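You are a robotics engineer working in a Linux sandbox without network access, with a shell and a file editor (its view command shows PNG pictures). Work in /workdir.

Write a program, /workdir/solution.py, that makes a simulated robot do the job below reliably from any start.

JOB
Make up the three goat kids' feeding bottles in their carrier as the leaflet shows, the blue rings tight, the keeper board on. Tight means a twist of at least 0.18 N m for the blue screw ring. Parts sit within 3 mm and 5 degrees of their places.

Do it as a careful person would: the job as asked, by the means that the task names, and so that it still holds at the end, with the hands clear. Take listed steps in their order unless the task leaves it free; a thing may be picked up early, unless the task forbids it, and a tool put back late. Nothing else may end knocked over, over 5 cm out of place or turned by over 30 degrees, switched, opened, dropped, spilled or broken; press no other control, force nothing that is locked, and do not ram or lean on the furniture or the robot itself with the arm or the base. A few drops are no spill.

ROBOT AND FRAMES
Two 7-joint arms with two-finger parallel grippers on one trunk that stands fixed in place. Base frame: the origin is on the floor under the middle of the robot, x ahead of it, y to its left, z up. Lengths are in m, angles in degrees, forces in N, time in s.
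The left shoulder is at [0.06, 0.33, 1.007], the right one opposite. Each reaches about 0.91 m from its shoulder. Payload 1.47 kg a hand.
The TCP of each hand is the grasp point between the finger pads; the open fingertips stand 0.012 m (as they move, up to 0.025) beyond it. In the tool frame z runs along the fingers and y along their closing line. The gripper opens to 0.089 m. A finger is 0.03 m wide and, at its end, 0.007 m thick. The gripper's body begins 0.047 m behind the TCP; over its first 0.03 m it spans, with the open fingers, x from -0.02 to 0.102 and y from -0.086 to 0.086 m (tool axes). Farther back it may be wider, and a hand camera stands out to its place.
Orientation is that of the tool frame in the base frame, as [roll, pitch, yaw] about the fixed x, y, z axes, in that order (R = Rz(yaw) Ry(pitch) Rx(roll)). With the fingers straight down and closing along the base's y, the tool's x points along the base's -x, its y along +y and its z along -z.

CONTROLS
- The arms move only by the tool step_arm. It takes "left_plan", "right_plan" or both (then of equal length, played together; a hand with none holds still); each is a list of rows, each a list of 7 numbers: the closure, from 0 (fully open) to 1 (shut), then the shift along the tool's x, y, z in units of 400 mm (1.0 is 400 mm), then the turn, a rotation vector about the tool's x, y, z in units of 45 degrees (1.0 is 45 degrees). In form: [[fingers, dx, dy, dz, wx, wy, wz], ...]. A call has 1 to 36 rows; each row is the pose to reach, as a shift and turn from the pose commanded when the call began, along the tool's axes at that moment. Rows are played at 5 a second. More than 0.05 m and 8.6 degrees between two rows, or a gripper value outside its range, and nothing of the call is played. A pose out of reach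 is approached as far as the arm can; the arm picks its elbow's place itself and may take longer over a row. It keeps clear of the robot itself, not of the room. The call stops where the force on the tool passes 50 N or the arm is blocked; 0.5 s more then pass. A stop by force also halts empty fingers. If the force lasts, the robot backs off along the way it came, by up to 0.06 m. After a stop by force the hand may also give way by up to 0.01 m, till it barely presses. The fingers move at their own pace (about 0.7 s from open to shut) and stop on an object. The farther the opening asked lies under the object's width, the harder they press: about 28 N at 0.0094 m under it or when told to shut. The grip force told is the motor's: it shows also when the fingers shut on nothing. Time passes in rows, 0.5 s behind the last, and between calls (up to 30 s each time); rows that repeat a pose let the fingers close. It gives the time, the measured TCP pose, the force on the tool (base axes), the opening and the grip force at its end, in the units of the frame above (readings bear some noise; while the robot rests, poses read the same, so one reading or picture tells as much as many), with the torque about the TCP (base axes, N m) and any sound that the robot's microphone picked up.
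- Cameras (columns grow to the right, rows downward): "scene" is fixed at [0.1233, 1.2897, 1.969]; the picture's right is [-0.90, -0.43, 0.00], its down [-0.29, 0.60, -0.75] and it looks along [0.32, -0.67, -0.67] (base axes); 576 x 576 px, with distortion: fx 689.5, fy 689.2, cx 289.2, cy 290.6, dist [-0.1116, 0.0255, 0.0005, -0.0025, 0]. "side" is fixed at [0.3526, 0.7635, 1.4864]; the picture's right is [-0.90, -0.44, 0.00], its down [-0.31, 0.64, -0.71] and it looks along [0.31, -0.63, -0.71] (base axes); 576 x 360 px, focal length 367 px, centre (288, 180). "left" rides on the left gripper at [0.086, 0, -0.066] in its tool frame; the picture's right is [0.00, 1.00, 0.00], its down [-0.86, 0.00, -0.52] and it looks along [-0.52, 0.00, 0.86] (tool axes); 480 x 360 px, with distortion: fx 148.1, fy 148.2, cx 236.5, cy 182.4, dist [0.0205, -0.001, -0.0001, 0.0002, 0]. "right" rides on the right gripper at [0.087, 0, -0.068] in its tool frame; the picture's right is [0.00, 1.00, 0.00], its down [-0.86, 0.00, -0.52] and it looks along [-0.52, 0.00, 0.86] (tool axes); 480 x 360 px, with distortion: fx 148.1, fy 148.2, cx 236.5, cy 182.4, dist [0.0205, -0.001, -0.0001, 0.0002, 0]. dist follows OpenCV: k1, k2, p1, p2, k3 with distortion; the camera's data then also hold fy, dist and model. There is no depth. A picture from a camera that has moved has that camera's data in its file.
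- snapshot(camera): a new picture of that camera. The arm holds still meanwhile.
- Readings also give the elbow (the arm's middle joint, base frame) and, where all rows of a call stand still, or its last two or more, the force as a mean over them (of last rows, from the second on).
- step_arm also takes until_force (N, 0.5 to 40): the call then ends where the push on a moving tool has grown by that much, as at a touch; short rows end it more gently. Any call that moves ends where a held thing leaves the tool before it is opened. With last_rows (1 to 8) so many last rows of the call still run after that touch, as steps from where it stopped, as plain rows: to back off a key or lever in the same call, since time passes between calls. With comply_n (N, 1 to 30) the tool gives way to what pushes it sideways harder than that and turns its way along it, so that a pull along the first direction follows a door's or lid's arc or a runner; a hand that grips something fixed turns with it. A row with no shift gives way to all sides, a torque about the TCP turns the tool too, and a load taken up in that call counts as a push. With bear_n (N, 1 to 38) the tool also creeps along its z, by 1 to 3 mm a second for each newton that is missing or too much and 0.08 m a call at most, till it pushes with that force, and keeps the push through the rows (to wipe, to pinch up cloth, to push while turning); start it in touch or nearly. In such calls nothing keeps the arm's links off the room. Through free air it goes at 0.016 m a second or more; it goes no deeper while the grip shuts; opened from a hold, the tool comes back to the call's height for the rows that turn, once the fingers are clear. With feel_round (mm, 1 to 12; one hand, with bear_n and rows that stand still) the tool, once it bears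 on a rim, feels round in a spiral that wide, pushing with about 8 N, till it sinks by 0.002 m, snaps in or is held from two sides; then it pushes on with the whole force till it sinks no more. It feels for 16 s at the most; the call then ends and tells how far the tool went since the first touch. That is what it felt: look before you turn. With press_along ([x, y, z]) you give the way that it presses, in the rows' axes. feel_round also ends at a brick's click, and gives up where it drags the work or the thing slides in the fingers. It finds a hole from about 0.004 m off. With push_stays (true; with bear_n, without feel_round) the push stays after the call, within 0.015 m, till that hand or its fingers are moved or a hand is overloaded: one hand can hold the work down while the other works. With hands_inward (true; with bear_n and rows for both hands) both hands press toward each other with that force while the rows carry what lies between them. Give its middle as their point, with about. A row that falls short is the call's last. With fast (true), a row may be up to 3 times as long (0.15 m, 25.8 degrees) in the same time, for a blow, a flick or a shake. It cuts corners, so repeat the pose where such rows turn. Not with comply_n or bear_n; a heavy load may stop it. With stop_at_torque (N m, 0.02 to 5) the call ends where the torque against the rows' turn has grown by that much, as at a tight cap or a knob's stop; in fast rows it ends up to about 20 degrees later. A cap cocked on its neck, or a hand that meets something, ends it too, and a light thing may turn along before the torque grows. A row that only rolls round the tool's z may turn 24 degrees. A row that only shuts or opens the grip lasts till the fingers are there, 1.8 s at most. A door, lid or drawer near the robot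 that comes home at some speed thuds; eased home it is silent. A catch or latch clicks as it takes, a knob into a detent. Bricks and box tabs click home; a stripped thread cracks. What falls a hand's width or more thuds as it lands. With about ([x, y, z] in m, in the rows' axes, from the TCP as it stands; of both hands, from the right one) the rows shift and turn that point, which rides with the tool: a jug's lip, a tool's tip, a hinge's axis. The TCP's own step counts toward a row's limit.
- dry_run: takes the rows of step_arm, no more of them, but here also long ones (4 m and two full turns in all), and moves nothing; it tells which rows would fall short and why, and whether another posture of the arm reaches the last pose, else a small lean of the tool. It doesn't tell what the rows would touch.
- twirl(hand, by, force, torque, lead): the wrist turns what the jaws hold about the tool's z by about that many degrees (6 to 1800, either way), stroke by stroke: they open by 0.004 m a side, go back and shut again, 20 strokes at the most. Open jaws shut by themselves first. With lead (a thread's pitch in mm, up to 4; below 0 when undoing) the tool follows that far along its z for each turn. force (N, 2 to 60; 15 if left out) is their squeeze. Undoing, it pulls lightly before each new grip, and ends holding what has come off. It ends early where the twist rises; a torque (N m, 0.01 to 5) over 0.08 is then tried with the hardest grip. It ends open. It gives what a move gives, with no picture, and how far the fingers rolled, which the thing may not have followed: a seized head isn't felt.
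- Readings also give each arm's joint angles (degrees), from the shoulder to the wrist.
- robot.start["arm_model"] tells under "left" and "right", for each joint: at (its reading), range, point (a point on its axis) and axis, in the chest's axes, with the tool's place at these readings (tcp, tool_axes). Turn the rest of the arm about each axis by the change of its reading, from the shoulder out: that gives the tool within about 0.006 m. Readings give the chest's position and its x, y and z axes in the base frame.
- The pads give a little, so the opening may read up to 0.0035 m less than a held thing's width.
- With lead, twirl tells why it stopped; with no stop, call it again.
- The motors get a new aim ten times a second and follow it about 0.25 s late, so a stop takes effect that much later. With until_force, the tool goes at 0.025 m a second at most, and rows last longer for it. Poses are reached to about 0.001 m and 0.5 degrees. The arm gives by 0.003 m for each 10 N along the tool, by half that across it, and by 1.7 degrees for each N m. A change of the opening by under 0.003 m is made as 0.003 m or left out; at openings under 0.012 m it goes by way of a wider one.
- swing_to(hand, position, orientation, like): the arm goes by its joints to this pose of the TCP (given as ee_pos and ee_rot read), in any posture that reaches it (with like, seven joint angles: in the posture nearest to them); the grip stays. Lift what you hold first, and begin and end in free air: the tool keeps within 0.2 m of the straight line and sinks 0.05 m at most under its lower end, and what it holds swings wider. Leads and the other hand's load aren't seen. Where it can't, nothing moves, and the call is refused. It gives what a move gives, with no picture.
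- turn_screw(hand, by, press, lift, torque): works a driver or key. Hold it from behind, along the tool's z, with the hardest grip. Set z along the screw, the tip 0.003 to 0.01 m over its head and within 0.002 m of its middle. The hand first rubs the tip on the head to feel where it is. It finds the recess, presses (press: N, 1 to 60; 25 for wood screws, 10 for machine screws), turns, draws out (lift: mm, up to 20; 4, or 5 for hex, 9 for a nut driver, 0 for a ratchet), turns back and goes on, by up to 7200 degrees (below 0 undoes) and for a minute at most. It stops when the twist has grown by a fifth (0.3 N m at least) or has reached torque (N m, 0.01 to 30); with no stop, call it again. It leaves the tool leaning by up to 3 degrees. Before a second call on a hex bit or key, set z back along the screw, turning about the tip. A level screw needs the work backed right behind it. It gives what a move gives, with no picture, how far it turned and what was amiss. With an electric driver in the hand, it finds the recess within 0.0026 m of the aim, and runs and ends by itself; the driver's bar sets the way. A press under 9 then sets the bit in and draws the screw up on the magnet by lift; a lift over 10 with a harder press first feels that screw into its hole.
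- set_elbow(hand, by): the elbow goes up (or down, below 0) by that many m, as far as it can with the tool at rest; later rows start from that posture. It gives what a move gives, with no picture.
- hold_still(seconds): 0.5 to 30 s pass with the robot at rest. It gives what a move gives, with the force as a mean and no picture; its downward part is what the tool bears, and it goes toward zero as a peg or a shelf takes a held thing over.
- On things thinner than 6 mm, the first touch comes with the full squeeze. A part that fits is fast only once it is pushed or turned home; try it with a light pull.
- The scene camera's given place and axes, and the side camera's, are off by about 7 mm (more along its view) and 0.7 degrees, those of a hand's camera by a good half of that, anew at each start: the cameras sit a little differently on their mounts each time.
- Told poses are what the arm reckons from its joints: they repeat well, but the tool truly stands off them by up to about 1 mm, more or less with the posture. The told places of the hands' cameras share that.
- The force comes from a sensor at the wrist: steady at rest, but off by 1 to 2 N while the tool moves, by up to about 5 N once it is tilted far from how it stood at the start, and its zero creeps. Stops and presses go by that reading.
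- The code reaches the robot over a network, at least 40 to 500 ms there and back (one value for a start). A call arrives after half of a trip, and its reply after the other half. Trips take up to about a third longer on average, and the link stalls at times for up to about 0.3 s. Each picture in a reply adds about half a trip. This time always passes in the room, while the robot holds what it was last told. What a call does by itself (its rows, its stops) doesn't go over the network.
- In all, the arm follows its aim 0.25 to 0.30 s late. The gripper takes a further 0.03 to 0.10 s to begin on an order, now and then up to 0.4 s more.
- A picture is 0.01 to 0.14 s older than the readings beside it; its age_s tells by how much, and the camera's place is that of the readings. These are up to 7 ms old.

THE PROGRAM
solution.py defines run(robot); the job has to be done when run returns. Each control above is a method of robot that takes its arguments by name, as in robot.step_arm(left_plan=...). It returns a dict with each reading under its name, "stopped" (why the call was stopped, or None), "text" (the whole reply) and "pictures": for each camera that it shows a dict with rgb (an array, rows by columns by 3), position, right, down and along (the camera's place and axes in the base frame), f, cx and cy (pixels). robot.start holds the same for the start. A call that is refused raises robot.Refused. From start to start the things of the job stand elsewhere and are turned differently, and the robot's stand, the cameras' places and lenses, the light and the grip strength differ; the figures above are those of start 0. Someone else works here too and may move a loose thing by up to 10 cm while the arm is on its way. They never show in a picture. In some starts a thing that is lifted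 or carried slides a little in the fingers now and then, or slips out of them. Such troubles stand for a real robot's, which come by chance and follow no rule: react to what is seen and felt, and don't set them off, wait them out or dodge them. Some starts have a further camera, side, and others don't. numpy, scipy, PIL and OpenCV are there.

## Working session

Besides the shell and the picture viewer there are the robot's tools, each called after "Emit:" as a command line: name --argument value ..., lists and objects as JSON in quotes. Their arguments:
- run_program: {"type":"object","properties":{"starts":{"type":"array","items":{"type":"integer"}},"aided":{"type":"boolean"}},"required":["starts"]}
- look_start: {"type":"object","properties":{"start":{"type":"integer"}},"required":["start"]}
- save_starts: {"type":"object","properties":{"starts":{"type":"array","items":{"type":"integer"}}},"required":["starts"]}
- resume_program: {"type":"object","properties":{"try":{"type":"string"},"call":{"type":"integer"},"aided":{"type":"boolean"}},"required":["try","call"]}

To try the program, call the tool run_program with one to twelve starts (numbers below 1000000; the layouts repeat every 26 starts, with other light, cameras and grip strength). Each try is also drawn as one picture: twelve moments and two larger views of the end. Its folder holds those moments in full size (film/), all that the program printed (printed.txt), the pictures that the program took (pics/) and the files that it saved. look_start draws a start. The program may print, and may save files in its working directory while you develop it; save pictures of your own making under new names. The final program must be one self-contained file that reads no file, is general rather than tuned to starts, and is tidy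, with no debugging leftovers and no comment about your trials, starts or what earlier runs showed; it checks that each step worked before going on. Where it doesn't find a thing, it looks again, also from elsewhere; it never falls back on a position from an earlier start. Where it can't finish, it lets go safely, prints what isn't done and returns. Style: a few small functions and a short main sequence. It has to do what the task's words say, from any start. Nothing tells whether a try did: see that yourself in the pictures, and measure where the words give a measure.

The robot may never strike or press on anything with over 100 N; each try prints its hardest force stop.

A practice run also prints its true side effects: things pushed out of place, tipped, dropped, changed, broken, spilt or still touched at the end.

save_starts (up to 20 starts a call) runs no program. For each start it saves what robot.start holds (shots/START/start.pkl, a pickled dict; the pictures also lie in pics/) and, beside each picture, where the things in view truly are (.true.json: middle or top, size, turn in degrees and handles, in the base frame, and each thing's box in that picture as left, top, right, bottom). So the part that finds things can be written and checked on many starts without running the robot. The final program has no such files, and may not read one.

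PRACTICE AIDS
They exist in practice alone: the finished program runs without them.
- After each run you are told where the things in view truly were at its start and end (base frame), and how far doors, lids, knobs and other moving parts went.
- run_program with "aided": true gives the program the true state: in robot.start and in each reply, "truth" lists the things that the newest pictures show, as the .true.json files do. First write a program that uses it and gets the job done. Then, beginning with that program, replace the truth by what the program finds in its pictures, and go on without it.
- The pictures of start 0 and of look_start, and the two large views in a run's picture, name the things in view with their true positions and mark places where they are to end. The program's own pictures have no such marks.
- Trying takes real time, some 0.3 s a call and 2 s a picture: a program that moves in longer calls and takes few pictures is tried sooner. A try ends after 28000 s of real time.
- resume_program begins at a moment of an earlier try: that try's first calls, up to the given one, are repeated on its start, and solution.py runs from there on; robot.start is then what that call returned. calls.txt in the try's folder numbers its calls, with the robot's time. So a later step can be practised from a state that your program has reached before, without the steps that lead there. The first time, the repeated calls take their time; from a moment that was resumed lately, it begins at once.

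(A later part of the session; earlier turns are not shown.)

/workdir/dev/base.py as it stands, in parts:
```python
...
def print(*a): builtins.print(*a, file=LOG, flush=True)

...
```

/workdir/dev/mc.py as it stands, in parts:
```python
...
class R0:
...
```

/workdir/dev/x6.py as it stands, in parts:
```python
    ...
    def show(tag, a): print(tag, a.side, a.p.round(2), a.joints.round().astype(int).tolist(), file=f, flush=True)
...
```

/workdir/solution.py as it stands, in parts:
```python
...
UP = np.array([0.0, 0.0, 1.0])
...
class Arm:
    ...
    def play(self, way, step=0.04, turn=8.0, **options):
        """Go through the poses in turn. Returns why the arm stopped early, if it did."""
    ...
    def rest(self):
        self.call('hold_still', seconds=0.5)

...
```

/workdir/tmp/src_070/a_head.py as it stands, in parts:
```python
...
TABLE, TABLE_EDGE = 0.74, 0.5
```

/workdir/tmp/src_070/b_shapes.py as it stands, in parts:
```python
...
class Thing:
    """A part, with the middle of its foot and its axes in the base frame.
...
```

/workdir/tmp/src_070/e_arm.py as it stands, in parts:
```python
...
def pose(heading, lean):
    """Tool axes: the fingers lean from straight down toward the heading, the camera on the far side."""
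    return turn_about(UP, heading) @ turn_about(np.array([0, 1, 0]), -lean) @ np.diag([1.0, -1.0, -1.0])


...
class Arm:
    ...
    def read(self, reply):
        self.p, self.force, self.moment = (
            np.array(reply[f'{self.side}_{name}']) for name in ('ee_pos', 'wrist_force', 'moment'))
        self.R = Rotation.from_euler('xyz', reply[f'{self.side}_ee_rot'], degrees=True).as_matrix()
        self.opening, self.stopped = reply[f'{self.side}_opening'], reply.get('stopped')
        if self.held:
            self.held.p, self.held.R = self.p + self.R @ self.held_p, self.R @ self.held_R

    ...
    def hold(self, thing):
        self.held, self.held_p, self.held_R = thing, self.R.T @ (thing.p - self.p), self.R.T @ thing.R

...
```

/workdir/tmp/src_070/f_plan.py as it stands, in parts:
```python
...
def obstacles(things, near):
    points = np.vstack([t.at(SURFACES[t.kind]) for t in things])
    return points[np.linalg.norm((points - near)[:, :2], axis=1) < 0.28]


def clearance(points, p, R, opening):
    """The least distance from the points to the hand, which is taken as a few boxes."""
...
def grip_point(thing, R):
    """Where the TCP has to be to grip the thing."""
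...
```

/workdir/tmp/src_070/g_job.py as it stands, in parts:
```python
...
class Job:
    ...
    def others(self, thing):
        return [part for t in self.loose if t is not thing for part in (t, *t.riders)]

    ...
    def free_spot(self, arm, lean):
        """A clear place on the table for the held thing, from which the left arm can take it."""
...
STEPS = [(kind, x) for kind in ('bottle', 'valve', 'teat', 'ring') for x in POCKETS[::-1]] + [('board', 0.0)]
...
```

```bash
cd /workdir && cat src/a_head.py src/b_shapes.py src/d_find.py; cat dev/mc.py; cat dev/res315.py; cat dev/harness.py; cat dev/mk
```

```text
"""Make up three feeding bottles in their carrier: bottles, valves, teats, rings, keeper board.

Things are found by colour in the hand cameras and measured by fitting their outlines to edges.
The left arm assembles; the right arm passes it whatever it cannot take itself.
"""
import copy
from contextlib import suppress
from itertools import product

import cv2
import numpy as np
from scipy.spatial import cKDTree
from scipy.spatial.transform import Rotation

UP = np.array([0.0, 0.0, 1.0])
TABLE, TABLE_EDGE = 0.74, 0.5


# ---------------------------------------------------------------- shapes

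def disc(radius, z, x=0.0):
    a = np.linspace(0, 2 * np.pi, 32, endpoint=False)
    return np.column_stack([x + radius * np.cos(a), radius * np.sin(a), np.full(32, z)])


def slab(half_x, half_y, z, x=0.0, corner=0.0002):
    """A rectangle with rounded corners."""
    a = np.radians([q + d for q in (0, 90, 180, 270) for d in (0.01, 30, 60, 89.99)])
    xs = np.sign(np.cos(a)) * (half_x - corner) + corner * np.cos(a)
    ys = np.sign(np.sin(a)) * (half_y - corner) + corner * np.sin(a)
    return np.column_stack([x + xs, ys, np.full(16, z)])


SMALL = ('valve', 'teat', 'ring')
POCKETS, POSTS = (-0.084, 0.0, 0.084), (-0.128, 0.128)
# Height of each part's foot over the carrier's when it is home.
SEATS = {'bottle': .015, 'valve': .125, 'teat': .135, 'ring': .119, 'board': .116}
# Convex pieces of each kind, as stacks of outlines over the middle of its foot.
SOLIDS = {
    'bottle': [[slab(.026, .026, .004, corner=.0083), slab(.026, .026, .0874, corner=.0083), disc(.0217, .097)],
               [disc(.0177, .097), disc(.0177, .118)]],
    'valve': [[disc(.0175, .0083), disc(.0175, .0102)], [disc(.008, .0102), disc(.007, .0225)],
              [disc(.0144, 0), disc(.0144, .0083)]],
    'teat': [[disc(.017, 0), disc(.017, .004)], [disc(.011, .004), disc(.011, .018), disc(.0065, .0296)],
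             [disc(.006, .0296), disc(.0062, .043), disc(.0035, .0478)]],
    'ring': [[disc(.0214, 0), disc(.0214, .022)]],
    'board': [[slab(.1423, .0296, .011)]],
    'carrier': [[slab(.1418, .0389, .003), slab(.1418, .0389, .0522)]]
    + [[disc(.0096, .0522, x), disc(.0096, .1164, x)] for x in POSTS],
    'leaflet': [[slab(.209, .008, 0) - (0, .0875, 0)], [slab(.21, .0965, 0)],
                [slab(.21, .001, 0) - (0, .0955, 0), slab(.21, .001, .265) + (0, .028, 0)]]}
# Rims of the openings in their tops.
OPENINGS = {'bottle': [disc(.0147, .118)], 'ring': [disc(.0112, .022)],
            'board': [disc(.024, .011, x) for x in POCKETS],
            'carrier': [slab(.0266, .0268, .0495, x) for x in POCKETS]}
# CHANNEL is the mix of red, green and blue in which a kind stands out.
# HUE is its log(red / green) and log(blue / green), and how far a pixel may be off them.
CHANNEL = {'bottle': (0, 0, 1), 'valve': (.5, .5, -1), 'teat': (1, -1, 0), 'ring': (-.5, -.5, 1),
           'board': (1, -1, 0), 'carrier': (1, 0, -1), 'leaflet': (2, -2, 0)}
HUE = {'bottle': (.17, .11, .06), 'valve': (.29, -.52, .28), 'teat': (.92, .01, .28), 'ring': (-.16, .51, .28),
       'board': (.49, .04, .14), 'carrier': (.4, -.16, .14), 'leaflet': (.21, .08, .1)}
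YAWS = {'bottle': range(-125, -45, 15), 'board': range(-180, 0, 4), 'carrier': range(-180, 0, 4),
        'leaflet': range(-130, -49, 4)}


class Thing:
    """A part, with the middle of its foot and its axes in the base frame.

    The carrier's load lists the parts fitted so far, each as its kind and its place along the carrier."""

    def __init__(self, kind, p, yaw=0.0, load=()):
        self.kind, self.p, self.R, self.load = kind, np.array(p, float), turn_about(UP, yaw), list(load)

    @property
    def yaw(self):
        return heading_of(self.R)

    @property
    def tilt(self):
        return np.degrees(np.arccos(np.clip(self.R[2, 2], -1, 1)))

    @property
    def pointing(self):
        """The heading toward which its top is tilted."""
        return np.degrees(np.arctan2(self.R[1, 2], self.R[0, 2]))

    @property
    def upright(self):
        return self.tilt < 8

    @property
    def fallen(self):
        return self.tilt > 55

    def at(self, points):
        return self.p + np.asarray(points) @ self.R.T

    @property
    def corners(self):
        return self.at(np.vstack([outline for stack in SOLIDS[self.kind] for outline in stack]))

    @property
    def middle(self):
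        return (self.corners.min(0) + self.corners.max(0)) / 2

    def turn_over(self):
        self.p, self.R = 2 * self.middle - self.p, self.R * (1, -1, -1)

    def seated(self, kind, x):
        return Thing(kind, self.at((x, 0, SEATS[kind])), self.yaw)

    def bears(self, thing):
        return np.all(abs((thing.middle - self.p) @ self.R)[:2] < (0.14, 0.04))

    @property
    def riders(self):
        return [self.seated(*entry) for entry in self.load]


def turn_about(axis, degrees):
    return Rotation.from_rotvec(axis * degrees, degrees=True).as_matrix()


def heading_of(R):
    return np.degrees(np.arctan2(R[1, 0], R[0, 0]))


def fingertip(opening):
    """How far the fingertips stand beyond the TCP."""
    return 0.055 * np.sqrt(1 - (0.64 - (0.089 - opening) / 0.11) ** 2) - 0.0302


FAIR, GOOD = 0.6, 0.8
# Tilts at which parts can rest on the table by themselves.
RESTS = {'bottle': (0, 90), 'valve': (0, 69, 134), 'teat': (0, 106), 'ring': (0, 90, 180)}
CELL = 0.004
GRID = np.stack(np.meshgrid(np.arange(0.42, 1.25, CELL), np.arange(-0.55, 0.8, CELL), indexing='ij'), -1)


def colour_map(kinds, views, known, z):
    """For each grid cell at this height, the share of the views in which it has one of the kinds' colours."""
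    places = np.dstack([GRID, np.full(GRID.shape[:2], z)])
    votes, seen = 0.03, 0.1
    for view in views:
        pixels = view.project(places)
        free = sample(view.cover(known), pixels, 9.0) < z
        coloured = np.max([view.coloured_like(kind) for kind in kinds], 0)
        votes, seen = votes + free * sample(coloured, pixels), seen + free
    return np.float32(votes / seen)


def stencil(outline, yaw, openings=()):
    half = int(np.hypot(*outline[:, :2].T).max() / CELL) + 5
    image = np.zeros((2 * half + 1,) * 2, np.float32)
    for value, rim in [(1.0, outline)] + [(0.0, rim) for rim in openings]:
        cells = (rim @ turn_about(UP, yaw).T)[:, 1::-1] / CELL + half
        cv2.fillConvexPoly(image, np.int32(cells * 16), value, shift=4)
    return image


def candidates(kind, views, known, count, load=(), fallen=False):
    """The places on the table where the kind's colour best fills its shape, and no more than that."""
    layers, yaws, scores = SOLIDS[kind][0], YAWS.get(kind, [0]), []
    if fallen:
        layers, yaws = ([slab(.057, .026, .026)], range(0, 180, 10)) if kind == 'bottle' else ([disc(.017, .014)], [0])
    maps = [colour_map({kind, *(k for k, _ in load)}, views, known, TABLE + o[0, 2]) for o in layers]
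    for yaw in yaws:
        score = 0
        for outline, image in zip(layers, maps):
            inside = stencil(outline, yaw, OPENINGS[kind] if kind == 'board' else ())
            around = cv2.dilate(inside, np.ones((7, 7))) - cv2.dilate(inside, np.ones((3, 3)))
            score = score + cv2.filter2D(image, -1, inside / inside.sum() - 0.6 * around / around.sum())
        scores.append(score / len(layers))
    best, found = np.max(scores, 0) * (GRID[..., 0] > (0.75 if kind == 'leaflet' else 0.5)), []
    while len(found) < count and best.max() > 0.2:
        cell = np.unravel_index(best.argmax(), best.shape)
        found.append(Thing(kind, [*GRID[cell], TABLE], yaws[np.argmax([s[cell] for s in scores])]))
        best[np.linalg.norm(GRID - GRID[cell], axis=2) < 0.035] = 0
    return found


def has_its_colour(thing, views, others):
    """Whether the pictures show the kind's colour inside the thing's outline."""
    hits = []
    for view in views:
        places, normals = outlines(view, thing, view.cover(others))
        hits.extend(sample(view.coloured_like(thing.kind), view.project(places) - 2 * normals))
    return sum(hits) > 0.2 * len(hits)


def shows_bore(view, valve):
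    """Whether the dark bore shows in the middle of the valve's stem, as it does unless the valve is cocked."""
    bore, stem = (sample(view.rgb[..., 0], view.project(valve.at(disc(r, .0225)))).min() for r in (.0005, .0045))
    return bore < 0.85 * stem


def measure(thing, views, others, **options):
    """A copy of the thing, moved to where the pictures show it. Its support tells how well they do."""
    trial = copy.copy(thing)
    fit([trial], views, others, **options)
    if thing.kind in SMALL and not has_its_colour(trial, views, others):
        trial.support = 0.0
    return trial


def is_new(thing, known):
    return all(np.linalg.norm(thing.middle - t.middle) > 0.02 for t in known if t.kind == thing.kind)


def find(kind, views, known, count=1, load=()):
    """Things of this kind that stand on the table and are not among the known ones."""
    found = []
    shifts = (*POCKETS, -0.015, 0.015) if kind in ('carrier', 'board') else (0,)
    turns = (0, -30, 30) if kind == 'bottle' else (0,)
    for guess in candidates(kind, views, known, count + 3, load) if count else ():
        thing = max((measure(Thing(kind, guess.at((x, 0, 0)), guess.yaw + turn, load), views, known + found,
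                             reaches=(10, 6, 4, 3, 2, 2)) for x in shifts for turn in turns), key=lambda t: t.support)
        if kind == 'bottle':
            thing.R = turn_about(UP, (thing.yaw + 135) % 90 - 135)
        if thing.support > FAIR and is_new(thing, known + found):
            found.append(thing)
        if len(found) == count:
            break
    return found


def lying(kind, place, pointing, tilt, roll=0):
    """A part that lies on the table at this place, rolled about its own axis."""
    thing = Thing(kind, place)
    thing.R = Rotation.from_euler('ZYZ', (pointing, tilt, roll), degrees=True).as_matrix()
    thing.p -= (*(thing.middle - thing.p)[:2], thing.corners[:, 2].min() - TABLE)
    return thing


def fallen_poses(guess):
    """The ways in which a part may lie or lean near the guessed place."""
    if guess.kind == 'bottle':
        ways = product((-.02, -.01, 0, .01, .02), (0, 180), (0, 45))
        return [lying('bottle', guess.at((x, 0, 0)), guess.yaw + turn, 90, roll) for x, turn, roll in ways]
    return [lying(guess.kind, guess.p, *way) for way in product(range(0, 360, 45), (30, *RESTS[guess.kind][1:]))]


def askew_poses(seated):
    """The ways in which a part may have caught on its seat."""
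    for pointing, tilt in product(range(0, 360, 45), (10, 30)):
        thing = copy.copy(seated)
        thing.p, thing.R = seated.p + UP * 0.003, turn_about(ahead(pointing), tilt) @ seated.R
        yield thing


def nearest(views, thing):
    return sorted(views, key=lambda view: np.linalg.norm(view.eye - thing.p))[:5]


def find_lost(thing, views, known):
    """The best match for a thing that may stand, lie or lean anywhere; None if there is none."""
    kind = thing.kind
    found = [] if kind in SMALL else find(kind, views, known, load=thing.load)
    for guess in candidates(kind, views, known, 2, fallen=True) if kind in RESTS else ():
        trials = [measure(fallen, nearest(views, guess), known, freedom=LYING) for fallen in fallen_poses(guess)]
        found += [t for t in trials if not t.upright or t.p[2] > TABLE + 0.008]
        found += [measure(guess, nearest(views, guess), known)] if kind in SMALL else []
    if thing.p[2] > TABLE + 0.01:
        found += [measure(askew, nearest(views, thing), known, freedom=ASKEW) for askew in askew_poses(thing)]
    enough = 50 if kind in SMALL else 170
    return max((t for t in found if t.support > FAIR and t.seen > enough and is_new(t, known)), default=None,
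               key=lambda t: t.support + 0.1 * any(abs(t.tilt - rest) < 8 for rest in RESTS.get(kind, ())))


def locate(thing, views, others):
    """Update the thing's pose: near its place if it shows well there, else wherever it shows best."""
    best = measure(thing, views, others, freedom=LYING if thing.fallen else STANDING)
    if thing.upright and (best.support < GOOD or np.linalg.norm(best.p - thing.p) > 0.004):
        best = max([best, *find(thing.kind, views, others, load=thing.load)], key=lambda t: t.support)
    if best.support > FAIR:
        thing.p, thing.R = best.p, best.R
    return best.support > FAIR


def follow(thing, views, others):
    """Update the pose of a thing at the side of the pictures, only if they show plainly that it was moved."""
    here = measure(thing, views, others, reaches=(4, 2))
    if here.seen > 30 and here.support < 0.4:
        for found in find(thing.kind, views, others, load=thing.load):
            if found.support > GOOD and found.seen > 30:
                thing.p, thing.R = found.p, found.R
# how often does a part that lies near the carrier have a grip?
import sys, os, glob, pickle, collections
import numpy as np
exec(''.join(open(f).read() for f in sorted(glob.glob('/workdir/'+os.environ.get('SRC','src')+'/*.py'))))
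class R0:
    start={f'{s}_{k}':v for s in('left','right') for k,v in dict(ee_pos=[.5,0,1],ee_rot=[180,0,180],wrist_force=[0,0,0],moment=[0,0,0],opening=.089).items()}
def scenes():
    if os.path.exists('/workdir/tmp/scenes.pkl'): return pickle.load(open('/workdir/tmp/scenes.pkl','rb'))
    out=[]
    for d in sorted(glob.glob('/workdir/runs/033_*')+glob.glob('/workdir/runs/056_*')):
        f=open(d+'/shots.pkl','rb')
        while True:
            try: s=pickle.load(f)
            except EOFError: break
            ts=s['things']
            if sum(k=='bottle' and p[2]>.75 and not h for k,p,R,h in ts)==3 and sum(k=='valve' and p[2]>.85 and not h for k,p,R,h in ts)==3 and not any(h for *_,h in ts):
                out.append([(k,p,R) for k,p,R,h in ts if p[2]<.75]); break
    pickle.dump(out,open('/workdir/tmp/scenes.pkl','wb')); return out
def job_of(sc):
    j=Job(R0)
    for k,p,R in sc:
        t=Thing(k,p); t.R=R; j.loose.append(t)
    j.carrier.load=list(STEPS[:7]); return j
def samples(n,seed=0):
    rnd=np.random.default_rng(seed); S=scenes()
    while n:
        j=job_of(S[rnd.integers(len(S))]); kind,tilt=[('teat',106),('teat',106),('valve',134),('valve',69),('valve',0),('ring',90),('ring',180),('ring',0),('teat',0)][rnd.integers(9)]
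        loc=np.array([rnd.uniform(-.2,.2),rnd.uniform(-.15,.1),0]); place=j.carrier.at(loc)
        t=lying(kind,place,rnd.uniform(0,360),tilt)
        mine=t.at(SURFACES[kind]); ok=True
        for o in j.loose:
            q=(mine-o.p)@o.R; h=np.vstack([x for s in SOLIDS[o.kind] for x in s])
            if o.kind in SMALL: ok&=np.hypot(*q[:,:2].T).min()>.022
            else: ok&=not np.any((abs(q[:,0])<h[:,0].max())&(abs(q[:,1])<h[:,1].max()))
        if ok: j.loose.append(t); n-=1; yield j,t,loc
def zone(loc): return 'end' if abs(loc[0])>.15 else 'front' if loc[1]<0 else 'back'
if __name__=='__main__':
    C=collections.defaultdict(list)
    for j,t,loc in samples(int(sys.argv[1])):
        c=min(j.best_grip(a,t)[0] for a in j.arms)
        C[zone(loc),t.kind,round(t.tilt)].append(c<100); C[zone(loc),'all',0].append(c<100)
    for k in sorted(C): print(k,len(C[k]),'%.2f'%np.mean(C[k]))

# ======== dev: go on from where 061_start315 stopped ========
def _run(robot):
    job = Job(robot); G['job'] = job
    job.loose = [Thing('carrier', (.729, .147, TABLE), -85, STEPS[:8]), Thing('board', (.586, .122, TABLE), -89)] + [Thing('ring', (*p, TABLE)) for p in ((.745, -.079), (.832, -.025), (.88, -.106))]
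    tours = [job.tour(job.right), job.tour(job.left)]
    for tour in tours: fit(job.loose, tour, mount=True, reaches=(10, 8, 6, 4, 3, 2, 2, 2))
    job.loose += find('leaflet', tours[0] + tours[1], job.loose)
    teat = Thing('teat', (.68, .04, TABLE)); job.loose.append(teat); job.search(teat)
    job.do_step(*STEPS[8]); job.withdraw()


# ======== dev harness (aided) ========
import pickle, builtins, time, traceback
LOG = open('log.txt', 'w'); SH = open('shots.pkl', 'wb')
def log(*a): builtins.print('%6.1f' % G['clock'], *a, file=LOG, flush=True)
G = dict(clock=0., truth=[], job=None, n=0, stack=[], calls=0)
KIND = {'carrier': 'carrier', 'feeding': 'bottle', 'valve': 'valve', 'teat': 'teat', 'ring': 'ring', 'keeper': 'board', 'leaflet': 'leaflet'}
HALF = {'carrier': .0675, 'bottle': .059, 'valve': .0114, 'teat': .024, 'ring': .011, 'board': .006, 'leaflet': .133}
def mm(v): return '[' + ' '.join('%.1f' % (1000 * x) for x in v) + ']'
def true_of(t):
    c = t.at((0, 0, HALF[t.kind])); ts = [u for u in G['truth'] if any(k in u['name'] and v == t.kind for k, v in KIND.items())]
    if not ts: return None, None
    u = min(ts, key=lambda u: np.linalg.norm(u['centre'] - c)); return u, c - u['centre']
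def err(t):
    u, e = true_of(t)
    if u is None: return t.kind + ' no-truth'
    return '%s e%s tilt%d/%d%s s%.2f/%d' % (t.kind, mm(e), u['tilt'], t.tilt, ' y%.1f' % ((t.yaw - u['yaw'] + 45) % 90 - 45) if t.kind in YAWS else '', getattr(t, 'support', -1), getattr(t, 'seen', -1))
class Spy:
    def __init__(s, r): s.r = r; s.start = r.start; s.Refused = r.Refused
    def __getattr__(s, n):
        def f(**kw):
            r = getattr(s.r, n)(**kw); G['calls'] += 1
            G['clock'] = r.get('clock', G['clock'])
            if 'truth' in r and n == 'snapshot': G['truth'] = r['truth']
            if n != 'snapshot':
                G['last'] = r
                for l in r['text'].split('\n'):
                    if l and not l.startswith(('left', 'right', 'chest', 'clock', 'stops so far')) and 'changed by as much' not in l and 'torque grew' not in l: log('   TEXT', G['calls'], '/'.join(G['stack']), l[:90])
                if 'left the tool' in r['text'] or 'thud' in r['text']:
                    for a in (G['job'].left, G['job'].right):
                        if a.held:
                            s.r.hold_still(seconds=1); G['calls'] += 2; G['truth'] = s.r.snapshot(camera='scene')['truth']
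                            log('   DROP', a.side, r[a.side + '_ee_pos'], r[a.side + '_opening'], a.held.kind, true_of(a.held)[0])
            return r
        return f
_look = Arm.look
def look(s):
    v = _look(s); j = G['job']; G['n'] += 1; G['view'] = v
    pic = dict(v.picture); pic['rgb'] = cv2.imencode('.png', pic['rgb'])[1]
    pickle.dump(dict(n=G['n'], tag='/'.join(G['stack']), cam=s.side, pic=pic, p=s.p, R=s.R, opening=s.opening, truth=G['truth'], mount=s.mount.copy(), clock=G['clock'],
                     things=[(t.kind, t.p.copy(), t.R.copy(), t is s.held) for t in j.others(None)]), SH); SH.flush()
    if s.held:
        u, e = true_of(s.held)
        if u is None or np.linalg.norm(e) > .0025 or abs(u['tilt'] - s.held.tilt) > 3: log('   SLIP? #%d' % G['n'], err(s.held), 'open', s.opening)
    return v
Arm.look = look
def wrap(name, after=None):
    f = getattr(Job, name)
    def g(s, *a, **k):
        G['job'] = s; G['stack'].append(name)
        try: r = f(s, *a, **k)
        except Trouble as t:
            if G.get('tr') is not t: G['tr'] = t; log('TROUBLE in', name, t, 'call', G['calls'])
            raise
        except Exception:
            log(traceback.format_exc()); raise
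        finally: G['stack'].pop()
        if after: after(s, r, *a)
        return r
    setattr(Job, name, g)
def q(arm): return 'q' + str([round(x) for x in G['last'][arm.side + '_joint angles']]).replace(' ', '')
wrap('survey', lambda s, r: log('survey', [t.kind[0] + '%.2f' % t.support for t in s.loose], 'mounts', [(mm(a.mount[:3]), np.degrees(a.mount[3:]).round(2).tolist()) for a in (s.left, s.right)]))
wrap('try_to_take', lambda s, r, arm, t, R: log('take #%d' % G['n'], arm.side, r, t.kind, t.p.round(3), 'h%.0f l%.0f' % (arm.heading, arm.lean), 'open', arm.opening, q(arm)))
def after_aim(s, r, t, x):
    tg = s.carrier if t.kind in ('bottle', 'board') else Thing(CENTRED_ON[t.kind][0], [*r[:2], TABLE + SEATS[CENTRED_ON[t.kind][0]]]); a, b = true_of(t)[1], true_of(tg)[1]
    log(' aim #%d' % G['n'], 'held', err(t), '| target', err(tg), '| MISS', mm((b - a)[:2]) if a is not None and b is not None else None)
wrap('aim', after_aim)
wrap('lower', lambda s, r, arm, foot, *a: log('  lower', arm.held.kind, 'short %.1f' % (r * 1000), 'lat', mm((arm.held.p - foot)[:2]), 'f', arm.force, 'stop', bool(arm.stopped), q(arm), 'call', G['calls'], 'REJ' if foot[2] > .745 and not -.005 < r < LANDINGS[arm.held.kind][1] else ''))
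wrap('set_down', lambda s, r, arm: log('set_down', arm.side, arm.p.round(3)))
wrap('twist', lambda s, r, foot: log('    twist %.3f h%.0f' % (r, s.left.heading), 'f', s.left.force, 'z %.4f' % s.left.p[2], 'open', s.left.opening))
def after_tight(s, r, foot, slack): G['tw'] = (s.left.moment + np.cross(s.left.p - foot, s.left.force))[2] - slack
wrap('is_tight', after_tight)
wrap('screw', lambda s, r, seat: log('  screwed twist %.2f' % G['tw']))
wrap('fit_part', lambda s, r, kind, x: log('DONE #%d' % G['n'], kind, 'call', G['calls']))
def after_sits(s, r, thing, x):
    t = true_of(thing)[0]
    log('  sits', thing.kind, r, t and (t['centre'], t['tilt']))
wrap('sits', after_sits)
_refresh = Job.refresh
def refresh(s, view, target=None):
    was = [(t, t.p.copy()) for t in s.loose]; r = _refresh(s, view, target)
    for t, p in was:
        if np.linalg.norm(t.p - p) > .008: log('  MOVED #%d' % G['n'], 'target' if t is target else 'side', t.p[:2].round(3), 'by', mm((t.p - p)[:2]), err(t))
    if target and not r: log('  UNSEEN #%d' % G['n'], err(target))
    return r
Job.refresh = refresh
wrap('search', lambda s, r, t: log('  SEARCHED', err(t)))
wrap('draw_off', lambda s, r, t: log('  DRAWN', t.p.round(3), s.left.force))
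wrap('make_room', lambda s, r, t: log('  ROOM for', t.kind))
for n in ('empty_hands', 'tour', 'put_on', 'fetch', 'clear_carrier'): wrap(n)
_run = run
def run(robot):
    t0 = time.process_time()
    try: _run(Spy(robot))
    except Exception: log(traceback.format_exc()); builtins.print('CRASH')
    log('END cpu %.0f' % (time.process_time() - t0))
#!/bin/bash
# dev/mk [h] : build solution.py (h = with the dev harness)
cd /workdir; cat src/*.py > solution.py; [ "$1" = h ] && cat dev/harness.py >> solution.py; python3 -m py_compile solution.py; wc -l solution.py
```

```bash
cd /workdir && sed -n 250,349p runs/070_start333/calls.txt | tr '\n' ';' ; echo; sed -n 40,120p runs/070_start334/calls.txt | tr '\n' ';'; echo; ls runs/070_start333/pics | tail -60 | tr '\n' ' '; echo; ls runs/070_start334/pics | tr '\n' ' '; cat runs/070_start333/pics/$(ls runs/070_start333/pics | grep json | tail -1); cat dev/sheet.py
```

```text
250 410.0 s step_arm;251 411.1 s hold_still;252 412.6 s step_arm;253 416.6 s step_arm;254 417.6 s step_arm;255 419.8 s step_arm;256 420.8 s step_arm;257 421.8 s hold_still;258 423.4 s step_arm;259 427.4 s step_arm;260 428.4 s step_arm;261 430.6 s step_arm;262 431.6 s step_arm;263 432.6 s step_arm;264 433.6 s step_arm;265 434.6 s hold_still;266 436.2 s step_arm;267 438.0 s step_arm;268 439.1 s hold_still;269 439.9 s step_arm;270 441.0 s hold_still;271 441.8 s step_arm;272 442.9 s hold_still;273 443.9 s step_arm;274 444.9 s hold_still;275 445.8 s step_arm;276 446.8 s hold_still;277 447.8 s step_arm;278 449.0 s step_arm;279 452.9 s step_arm;280 453.9 s swing_to;281 458.9 s step_arm;282 459.0 s snapshot;283 460.2 s step_arm;284 461.8 s step_arm;285 461.9 s snapshot;286 464.2 s step_arm;287 465.2 s step_arm;288 466.2 s step_arm;289 467.7 s step_arm;290 468.7 s step_arm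;291 472.6 s step_arm;292 472.7 s snapshot;293 474.7 s step_arm;294 475.7 s step_arm;295 475.8 s snapshot;296 477.8 s step_arm;297 478.8 s step_arm;298 478.9 s snapshot;299 480.9 s step_arm;300 482.4 s step_arm;301 482.4 s snapshot;302 484.4 s step_arm;303 485.4 s step_arm;304 485.5 s snapshot;305 487.6 s step_arm;306 488.6 s step_arm;307 488.7 s snapshot;308 490.6 s step_arm;309 492.2 s step_arm;310 492.2 s snapshot;311 494.2 s step_arm;312 495.2 s step_arm;313 495.3 s snapshot;314 497.2 s step_arm;315 498.2 s step_arm;316 498.3 s snapshot;317 500.4 s step_arm;318 501.9 s step_arm;319 501.9 s snapshot;320 503.9 s step_arm;321 504.9 s step_arm;322 505.0 s snapshot;323 507.0 s step_arm;324 508.0 s step_arm;325 508.1 s snapshot;326 510.0 s step_arm;327 511.5 s step_arm;328 511.6 s snapshot;329 513.5 s step_arm;330 514.5 s step_arm;331 514.6 s snapshot;332 516.6 s step_arm;333 517.7 s step_arm;334 517.8 s snapshot;335 519.7 s step_arm;336 521.2 s step_arm;337 521.3 s snapshot;338 523.2 s step_arm;339 524.2 s step_arm;340 524.3 s snapshot;341 526.3 s step_arm;342 527.5 s step_arm;343 527.5 s snapshot;344 529.5 s step_arm;345 530.7 s step_arm;346 531.9 s step_arm;347 533.1 s step_arm;348 537.3 s step_arm;349 538.2 s swing_to;
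40 89.7 s step_arm;41 91.1 s step_arm;42 91.3 s snapshot;43 101.7 s step_arm;44 102.0 s snapshot;45 103.3 s step_arm;46 105.0 s step_arm;47 105.3 s snapshot;48 106.7 s step_arm;49 107.8 s step_arm;50 109.0 s step_arm;51 112.7 s step_arm;52 112.9 s snapshot;53 114.5 s step_arm;54 119.2 s step_arm;55 120.4 s step_arm;56 126.4 s step_arm;57 127.5 s step_arm;58 128.8 s step_arm;59 129.1 s snapshot;60 139.0 s step_arm;61 139.2 s snapshot;62 140.6 s step_arm;63 142.3 s step_arm;64 142.6 s snapshot;65 144.1 s step_arm;66 145.3 s step_arm;67 146.8 s step_arm;68 148.2 s step_arm;69 149.5 s step_arm;70 152.1 s step_arm;71 152.3 s snapshot;72 155.3 s step_arm;73 155.5 s snapshot;74 159.0 s step_arm;75 159.2 s snapshot;76 162.2 s step_arm;77 162.6 s snapshot;78 165.4 s step_arm;79 165.6 s snapshot;80 167.9 s step_arm;81 169.3 s swing_to;82 172.0 s step_arm;83 172.2 s snapshot;84 175.3 s step_arm;85 175.5 s snapshot;86 179.5 s step_arm;87 179.8 s snapshot;88 182.4 s step_arm;89 182.6 s snapshot;90 199.8 s step_arm;91 201.8 s swing_to;92 206.7 s step_arm;93 206.9 s snapshot;94 208.5 s step_arm;95 210.2 s step_arm;96 210.5 s snapshot;97 211.9 s step_arm;98 213.0 s step_arm;99 214.1 s step_arm;100 216.0 s step_arm;101 217.1 s step_arm;102 224.0 s step_arm;103 224.3 s snapshot;104 228.2 s step_arm;105 228.5 s snapshot;106 230.9 s step_arm;107 232.0 s step_arm;108 237.8 s step_arm;109 238.9 s step_arm;110 240.2 s step_arm;111 243.0 s step_arm;112 244.2 s step_arm;113 252.2 s step_arm;114 253.3 s step_arm;115 261.3 s step_arm;116 262.3 s step_arm;117 270.2 s step_arm;118 271.1 s step_arm;119 274.0 s step_arm;120 278.5 s swing_to;
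199_right.json 199_right.png 202_right.json 202_right.png 209_right.json 209_right.png 222_left.json 222_left.png 225_left.json 225_left.png 229_left.json 229_left.png 237_left.json 237_left.png 239_left.json 239_left.png 242_left.json 242_left.png 250_left.json 250_left.png 319_right.json 319_right.png 322_right.json 322_right.png 330_right.json 330_right.png 333_right.json 333_right.png 336_right.json 336_right.png 339_right.json 339_right.png 342_right.json 342_right.png 345_right.json 345_right.png 349_right.json 349_right.png 352_right.json 352_right.png 355_right.json 355_right.png 358_right.json 358_right.png 361_right.json 361_right.png 364_right.json 364_right.png 367_right.json 367_right.png 371_right.json 371_right.png 374_right.json 374_right.png 377_right.json 377_right.png 380_right.json 380_right.png 383_right.json 383_right.png 
000_left.json 000_left.png 000_right.json 000_right.png 000_scene.json 000_scene.png 000_side.json 000_side.png 005_right.json 005_right.png 008_right.json 008_right.png 010_right.json 010_right.png 013_right.json 013_right.png 018_left.json 018_left.png 020_left.json 020_left.png 023_left.json 023_left.png 025_left.json 025_left.png 028_left.json 028_left.png 031_left.json 031_left.png 034_left.json 034_left.png 042_left.json 042_left.png 053_left.json 053_left.png 056_left.json 056_left.png 059_left.json 059_left.png 065_left.json 065_left.png 074_left.json 074_left.png 077_left.json 077_left.png 080_left.json 080_left.png 088_left.json 088_left.png 091_left.json 091_left.png 093_left.json 093_left.png 095_left.json 095_left.png 098_left.json 098_left.png 102_right.json 102_right.png 105_right.json 105_right.png 107_right.json 107_right.png 109_right.json 109_right.png 114_left.json 114_left.png 117_left.json 117_left.png 126_left.json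 126_left.png 128_left.json 128_left.png {"position": [0.7913, 0.0147, 0.9477], "right": [0.4297, -0.9029, -0.0003], "down": [-0.9027, -0.4296, 0.0256], "along": [-0.0233, -0.0107, -0.9997], "f": 148.1, "cx": 236.5, "cy": 182.4, "fy": 148.2, "dist": [0.0205, -0.001, -0.0001, 0.0002, 0], "model": "radial", "age_s": 0.042}# contact sheet of a run's own pictures: sheet.py RUN first last [cols]
import sys,glob,cv2,numpy as np
run,a,b=sys.argv[1],int(sys.argv[2]),int(sys.argv[3]); cols=int(sys.argv[4]) if len(sys.argv)>4 else 5
fs=[f for f in sorted(glob.glob(f'/workdir/runs/{run}/pics/*.png')) if 'left' in f.split('/')[-1] or 'right' in f.split('/')[-1]]
ims=[]
for f in fs[a:b]:
    im=cv2.imread(f)[20:290,60:420].copy(); cv2.putText(im,f.split('/')[-1][:-4],(4,18),0,.6,(0,255,255),2); ims.append(im)
while len(ims)%cols: ims.append(np.zeros_like(ims[0]))
cv2.imwrite('/workdir/tmp/show.png',np.vstack([np.hstack(ims[i:i+cols]) for i in range(0,len(ims),cols)]))
```

```bash
cd /workdir && cat > dev/probe333.py <<'EOF'

# ======== dev: what stops the lowering in 070_start333 ========
def run(robot):
    arm = Arm(robot, 'right'); arm.closure = 1.0
    arm.rest(); print('start', arm.p, arm.heading, arm.lean, arm.opening, arm.force, arm.moment)
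    f0, m0 = arm.force, arm.moment
    r = arm.play([(arm.p - UP * 0.058, arm.R)], until_force=6); print(r, arm.p, arm.force - f0, arm.moment - m0)
    arm.rest(); f, m = arm.force - f0, arm.moment - m0
    print('rest', arm.p, f, m, 'line point (tool)', arm.R.T @ np.cross(f, m) / (f @ f), 'dir', arm.R.T @ f / np.linalg.norm(f))
    print('line point (base)', arm.p + np.cross(f, m) / (f @ f), f / np.linalg.norm(f))
    for c in ('scene', 'right'): robot.snapshot(camera=c)
EOF
dev/mk; cat dev/probe333.py >> solution.py
```

```text
1155 solution.py
```

Emit:
resume_program --try "070_start333" --call 291

```text
start 333: the program ran to its end; ended at 476 s after 5 calls; force stops 0; side effects: pw teat ring is still touched; pw teat ring is still touched; picture: runs/071_start333/film.png
truly, at the start (base frame, m): wooden bottle carrier middle [0.691, 0.148, 0.807], turned -87.0 degrees; square feeding bottle middle [0.561, 0.369, 0.799], turned -98.0 degrees; yellow flow valve middle [0.569, -0.069, 0.751], turned -104.0 degrees; red rubber teat middle [0.681, -0.04, 0.764], turned -105.0 degrees; square feeding bottle middle [0.63, 0.53, 0.799], turned -85.0 degrees; yellow flow valve middle [0.648, -0.11, 0.751], turned -101.0 degrees; red rubber teat middle [0.709, -0.129, 0.764], turned -94.0 degrees; square feeding bottle middle [0.642, 0.436, 0.799], turned -66.0 degrees; yellow flow valve middle [0.577, -0.165, 0.751], turned -96.0 degrees; red rubber teat middle [0.703, -0.234, 0.764], turned -58.0 degrees; dark keeper board middle [0.572, 0.15, 0.746], turned -86.0 degrees; blue screw ring middle [0.81, -0.019, 0.751], turned -15.0 degrees; blue screw ring middle [0.767, -0.103, 0.751], turned 7.0 degrees; blue screw ring middle [0.856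, -0.22, 0.751], turned 22.0 degrees
truly, at the end (base frame, m): wooden bottle carrier middle [0.691, 0.148, 0.807], turned -87.0 degrees; square feeding bottle middle [0.69, 0.149, 0.814], turned -87.0 degrees; yellow flow valve middle [0.685, 0.232, 0.876], turned -74.0 degrees; red rubber teat middle [0.691, 0.149, 0.899], turned -158.0 degrees; square feeding bottle middle [0.686, 0.232, 0.814], turned -87.0 degrees; yellow flow valve middle [0.694, 0.066, 0.877], turned -91.0 degrees; red rubber teat middle [0.694, 0.066, 0.899], turned -84.0 degrees; square feeding bottle middle [0.695, 0.065, 0.814], turned -89.0 degrees; yellow flow valve middle [0.691, 0.149, 0.876], turned -68.0 degrees; red rubber teat middle [0.686, 0.232, 0.899], turned -19.0 degrees; dark keeper board middle [0.572, 0.15, 0.746], turned -86.0 degrees; blue screw ring middle [0.761, 0.0, 0.819], turned -12.0 degrees; blue screw ring middle [0.694, 0.066, 0.87], turned -15.0 degrees; blue screw ring middle [0.856, -0.22, 0.751], turned 22.0 degrees; bottle leaflet middle [0.911, 0.269, 0.873], turned -82.0 degrees
start [ 0.7539 -0.0029  0.8477] 24.9 29.800000000000004 0.043 [-0.5 -0.3 -0.5] [ 0.05 -0.07  0.01]
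stopped in row 1 (right hand): the force on the tool changed by as much as was asked; the commanded pose now lies on the row's line, as far along as the tool got [ 0.7541 -0.0021  0.8456] [ 0.3 -0.3  0.8] [0.03 0.07 0.01]
rest [ 0.7542 -0.0023  0.8455] [ 0.3 -0.2  0.8] [0.01 0.06 0.01] line point (tool) [-0.03552656 -0.03339697 -0.05055575] dir [ 0.64419902  0.34673984 -0.6817471 ]
line point (base) [0.68926494 0.00419351 0.87147403] [ 0.34188173 -0.22792115  0.91168461]
```

```bash
cd /workdir && dev/mk && cat > dev/t42.py <<'EOF'
exec(open('/workdir/dev/mc.py').read().split("if __name__")[0])
j=Job(R0)
ring=Thing('ring',(.761,0,.808))
j.loose=[Thing('carrier',(.691,.148,TABLE),-87,STEPS[:10]),Thing('board',(.572,.15,TABLE),-86),ring,Thing('ring',(.856,-.22,TABLE)),Thing('leaflet',(.911,.269,TABLE),-82)]
arm=j.right; arm.p=np.array([.7539,-.0029,.8477]); arm.R=pose(25,30); arm.opening=.043; arm.hold(ring)
print(j.free_spot(arm,30))
pts=obstacles(j.others(ring),ring.p)
for dz in (0,.01,.02,.03,.04,.05,.06,.07):
    p=arm.p-UP*dz
    print(dz,[round(1000*clearance(pts,p,arm.R,o),1) for o in (.043,.0505,.0575)])
print(grip_point(Thing('ring',(.76,0,TABLE)),arm.R))
EOF
python dev/t42.py
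```

```text
1155 solution.py
[ 0.72 -0.08  0.74]
0 [np.float64(0.0), np.float64(0.5), np.float64(0.0)]
0.01 [np.float64(0.0), np.float64(0.0), np.float64(0.0)]
0.02 [np.float64(0.0), np.float64(0.0), np.float64(0.0)]
0.03 [np.float64(0.0), np.float64(0.0), np.float64(0.0)]
0.04 [np.float64(0.0), np.float64(0.0), np.float64(0.0)]
0.05 [np.float64(0.0), np.float64(0.0), np.float64(0.0)]
0.06 [np.float64(0.0), np.float64(0.0), np.float64(0.0)]
0.07 [np.float64(0.0), np.float64(0.0), np.float64(0.0)]
[ 0.75394026 -0.0028257   0.77674106]
```

```bash
cd /workdir && ls runs/071_start333/pics runs/071_start333/film && python - <<'EOF'
import cv2,glob,numpy as np
fs=sorted(glob.glob('/workdir/runs/071_start333/pics/*.png')); print(fs)
a=cv2.imread([f for f in fs if 'scene' in f][-1]); b=cv2.imread([f for f in fs if 'right' in f][-1])
a=cv2.resize(a[150:400,130:420],None,fx=3,fy=3,interpolation=cv2.INTER_CUBIC); b=cv2.resize(b,None,fx=750/360,fy=750/360,interpolation=cv2.INTER_CUBIC)
cv2.imwrite('/workdir/tmp/show.png',np.hstack([a,b]))
EOF
```

```text
runs/071_start333/film:
00_0s.png
01_25s.png
02_57s.png
03_83s.png
04_117s.png
05_151s.png
06_190s.png
07_227s.png
08_286s.png
09_355s.png
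10_417s.png
11_476s.png

runs/071_start333/pics:
334_scene.json
334_scene.png
335_right.json
335_right.png
['/workdir/runs/071_start333/pics/334_scene.png', '/workdir/runs/071_start333/pics/335_right.png']
```

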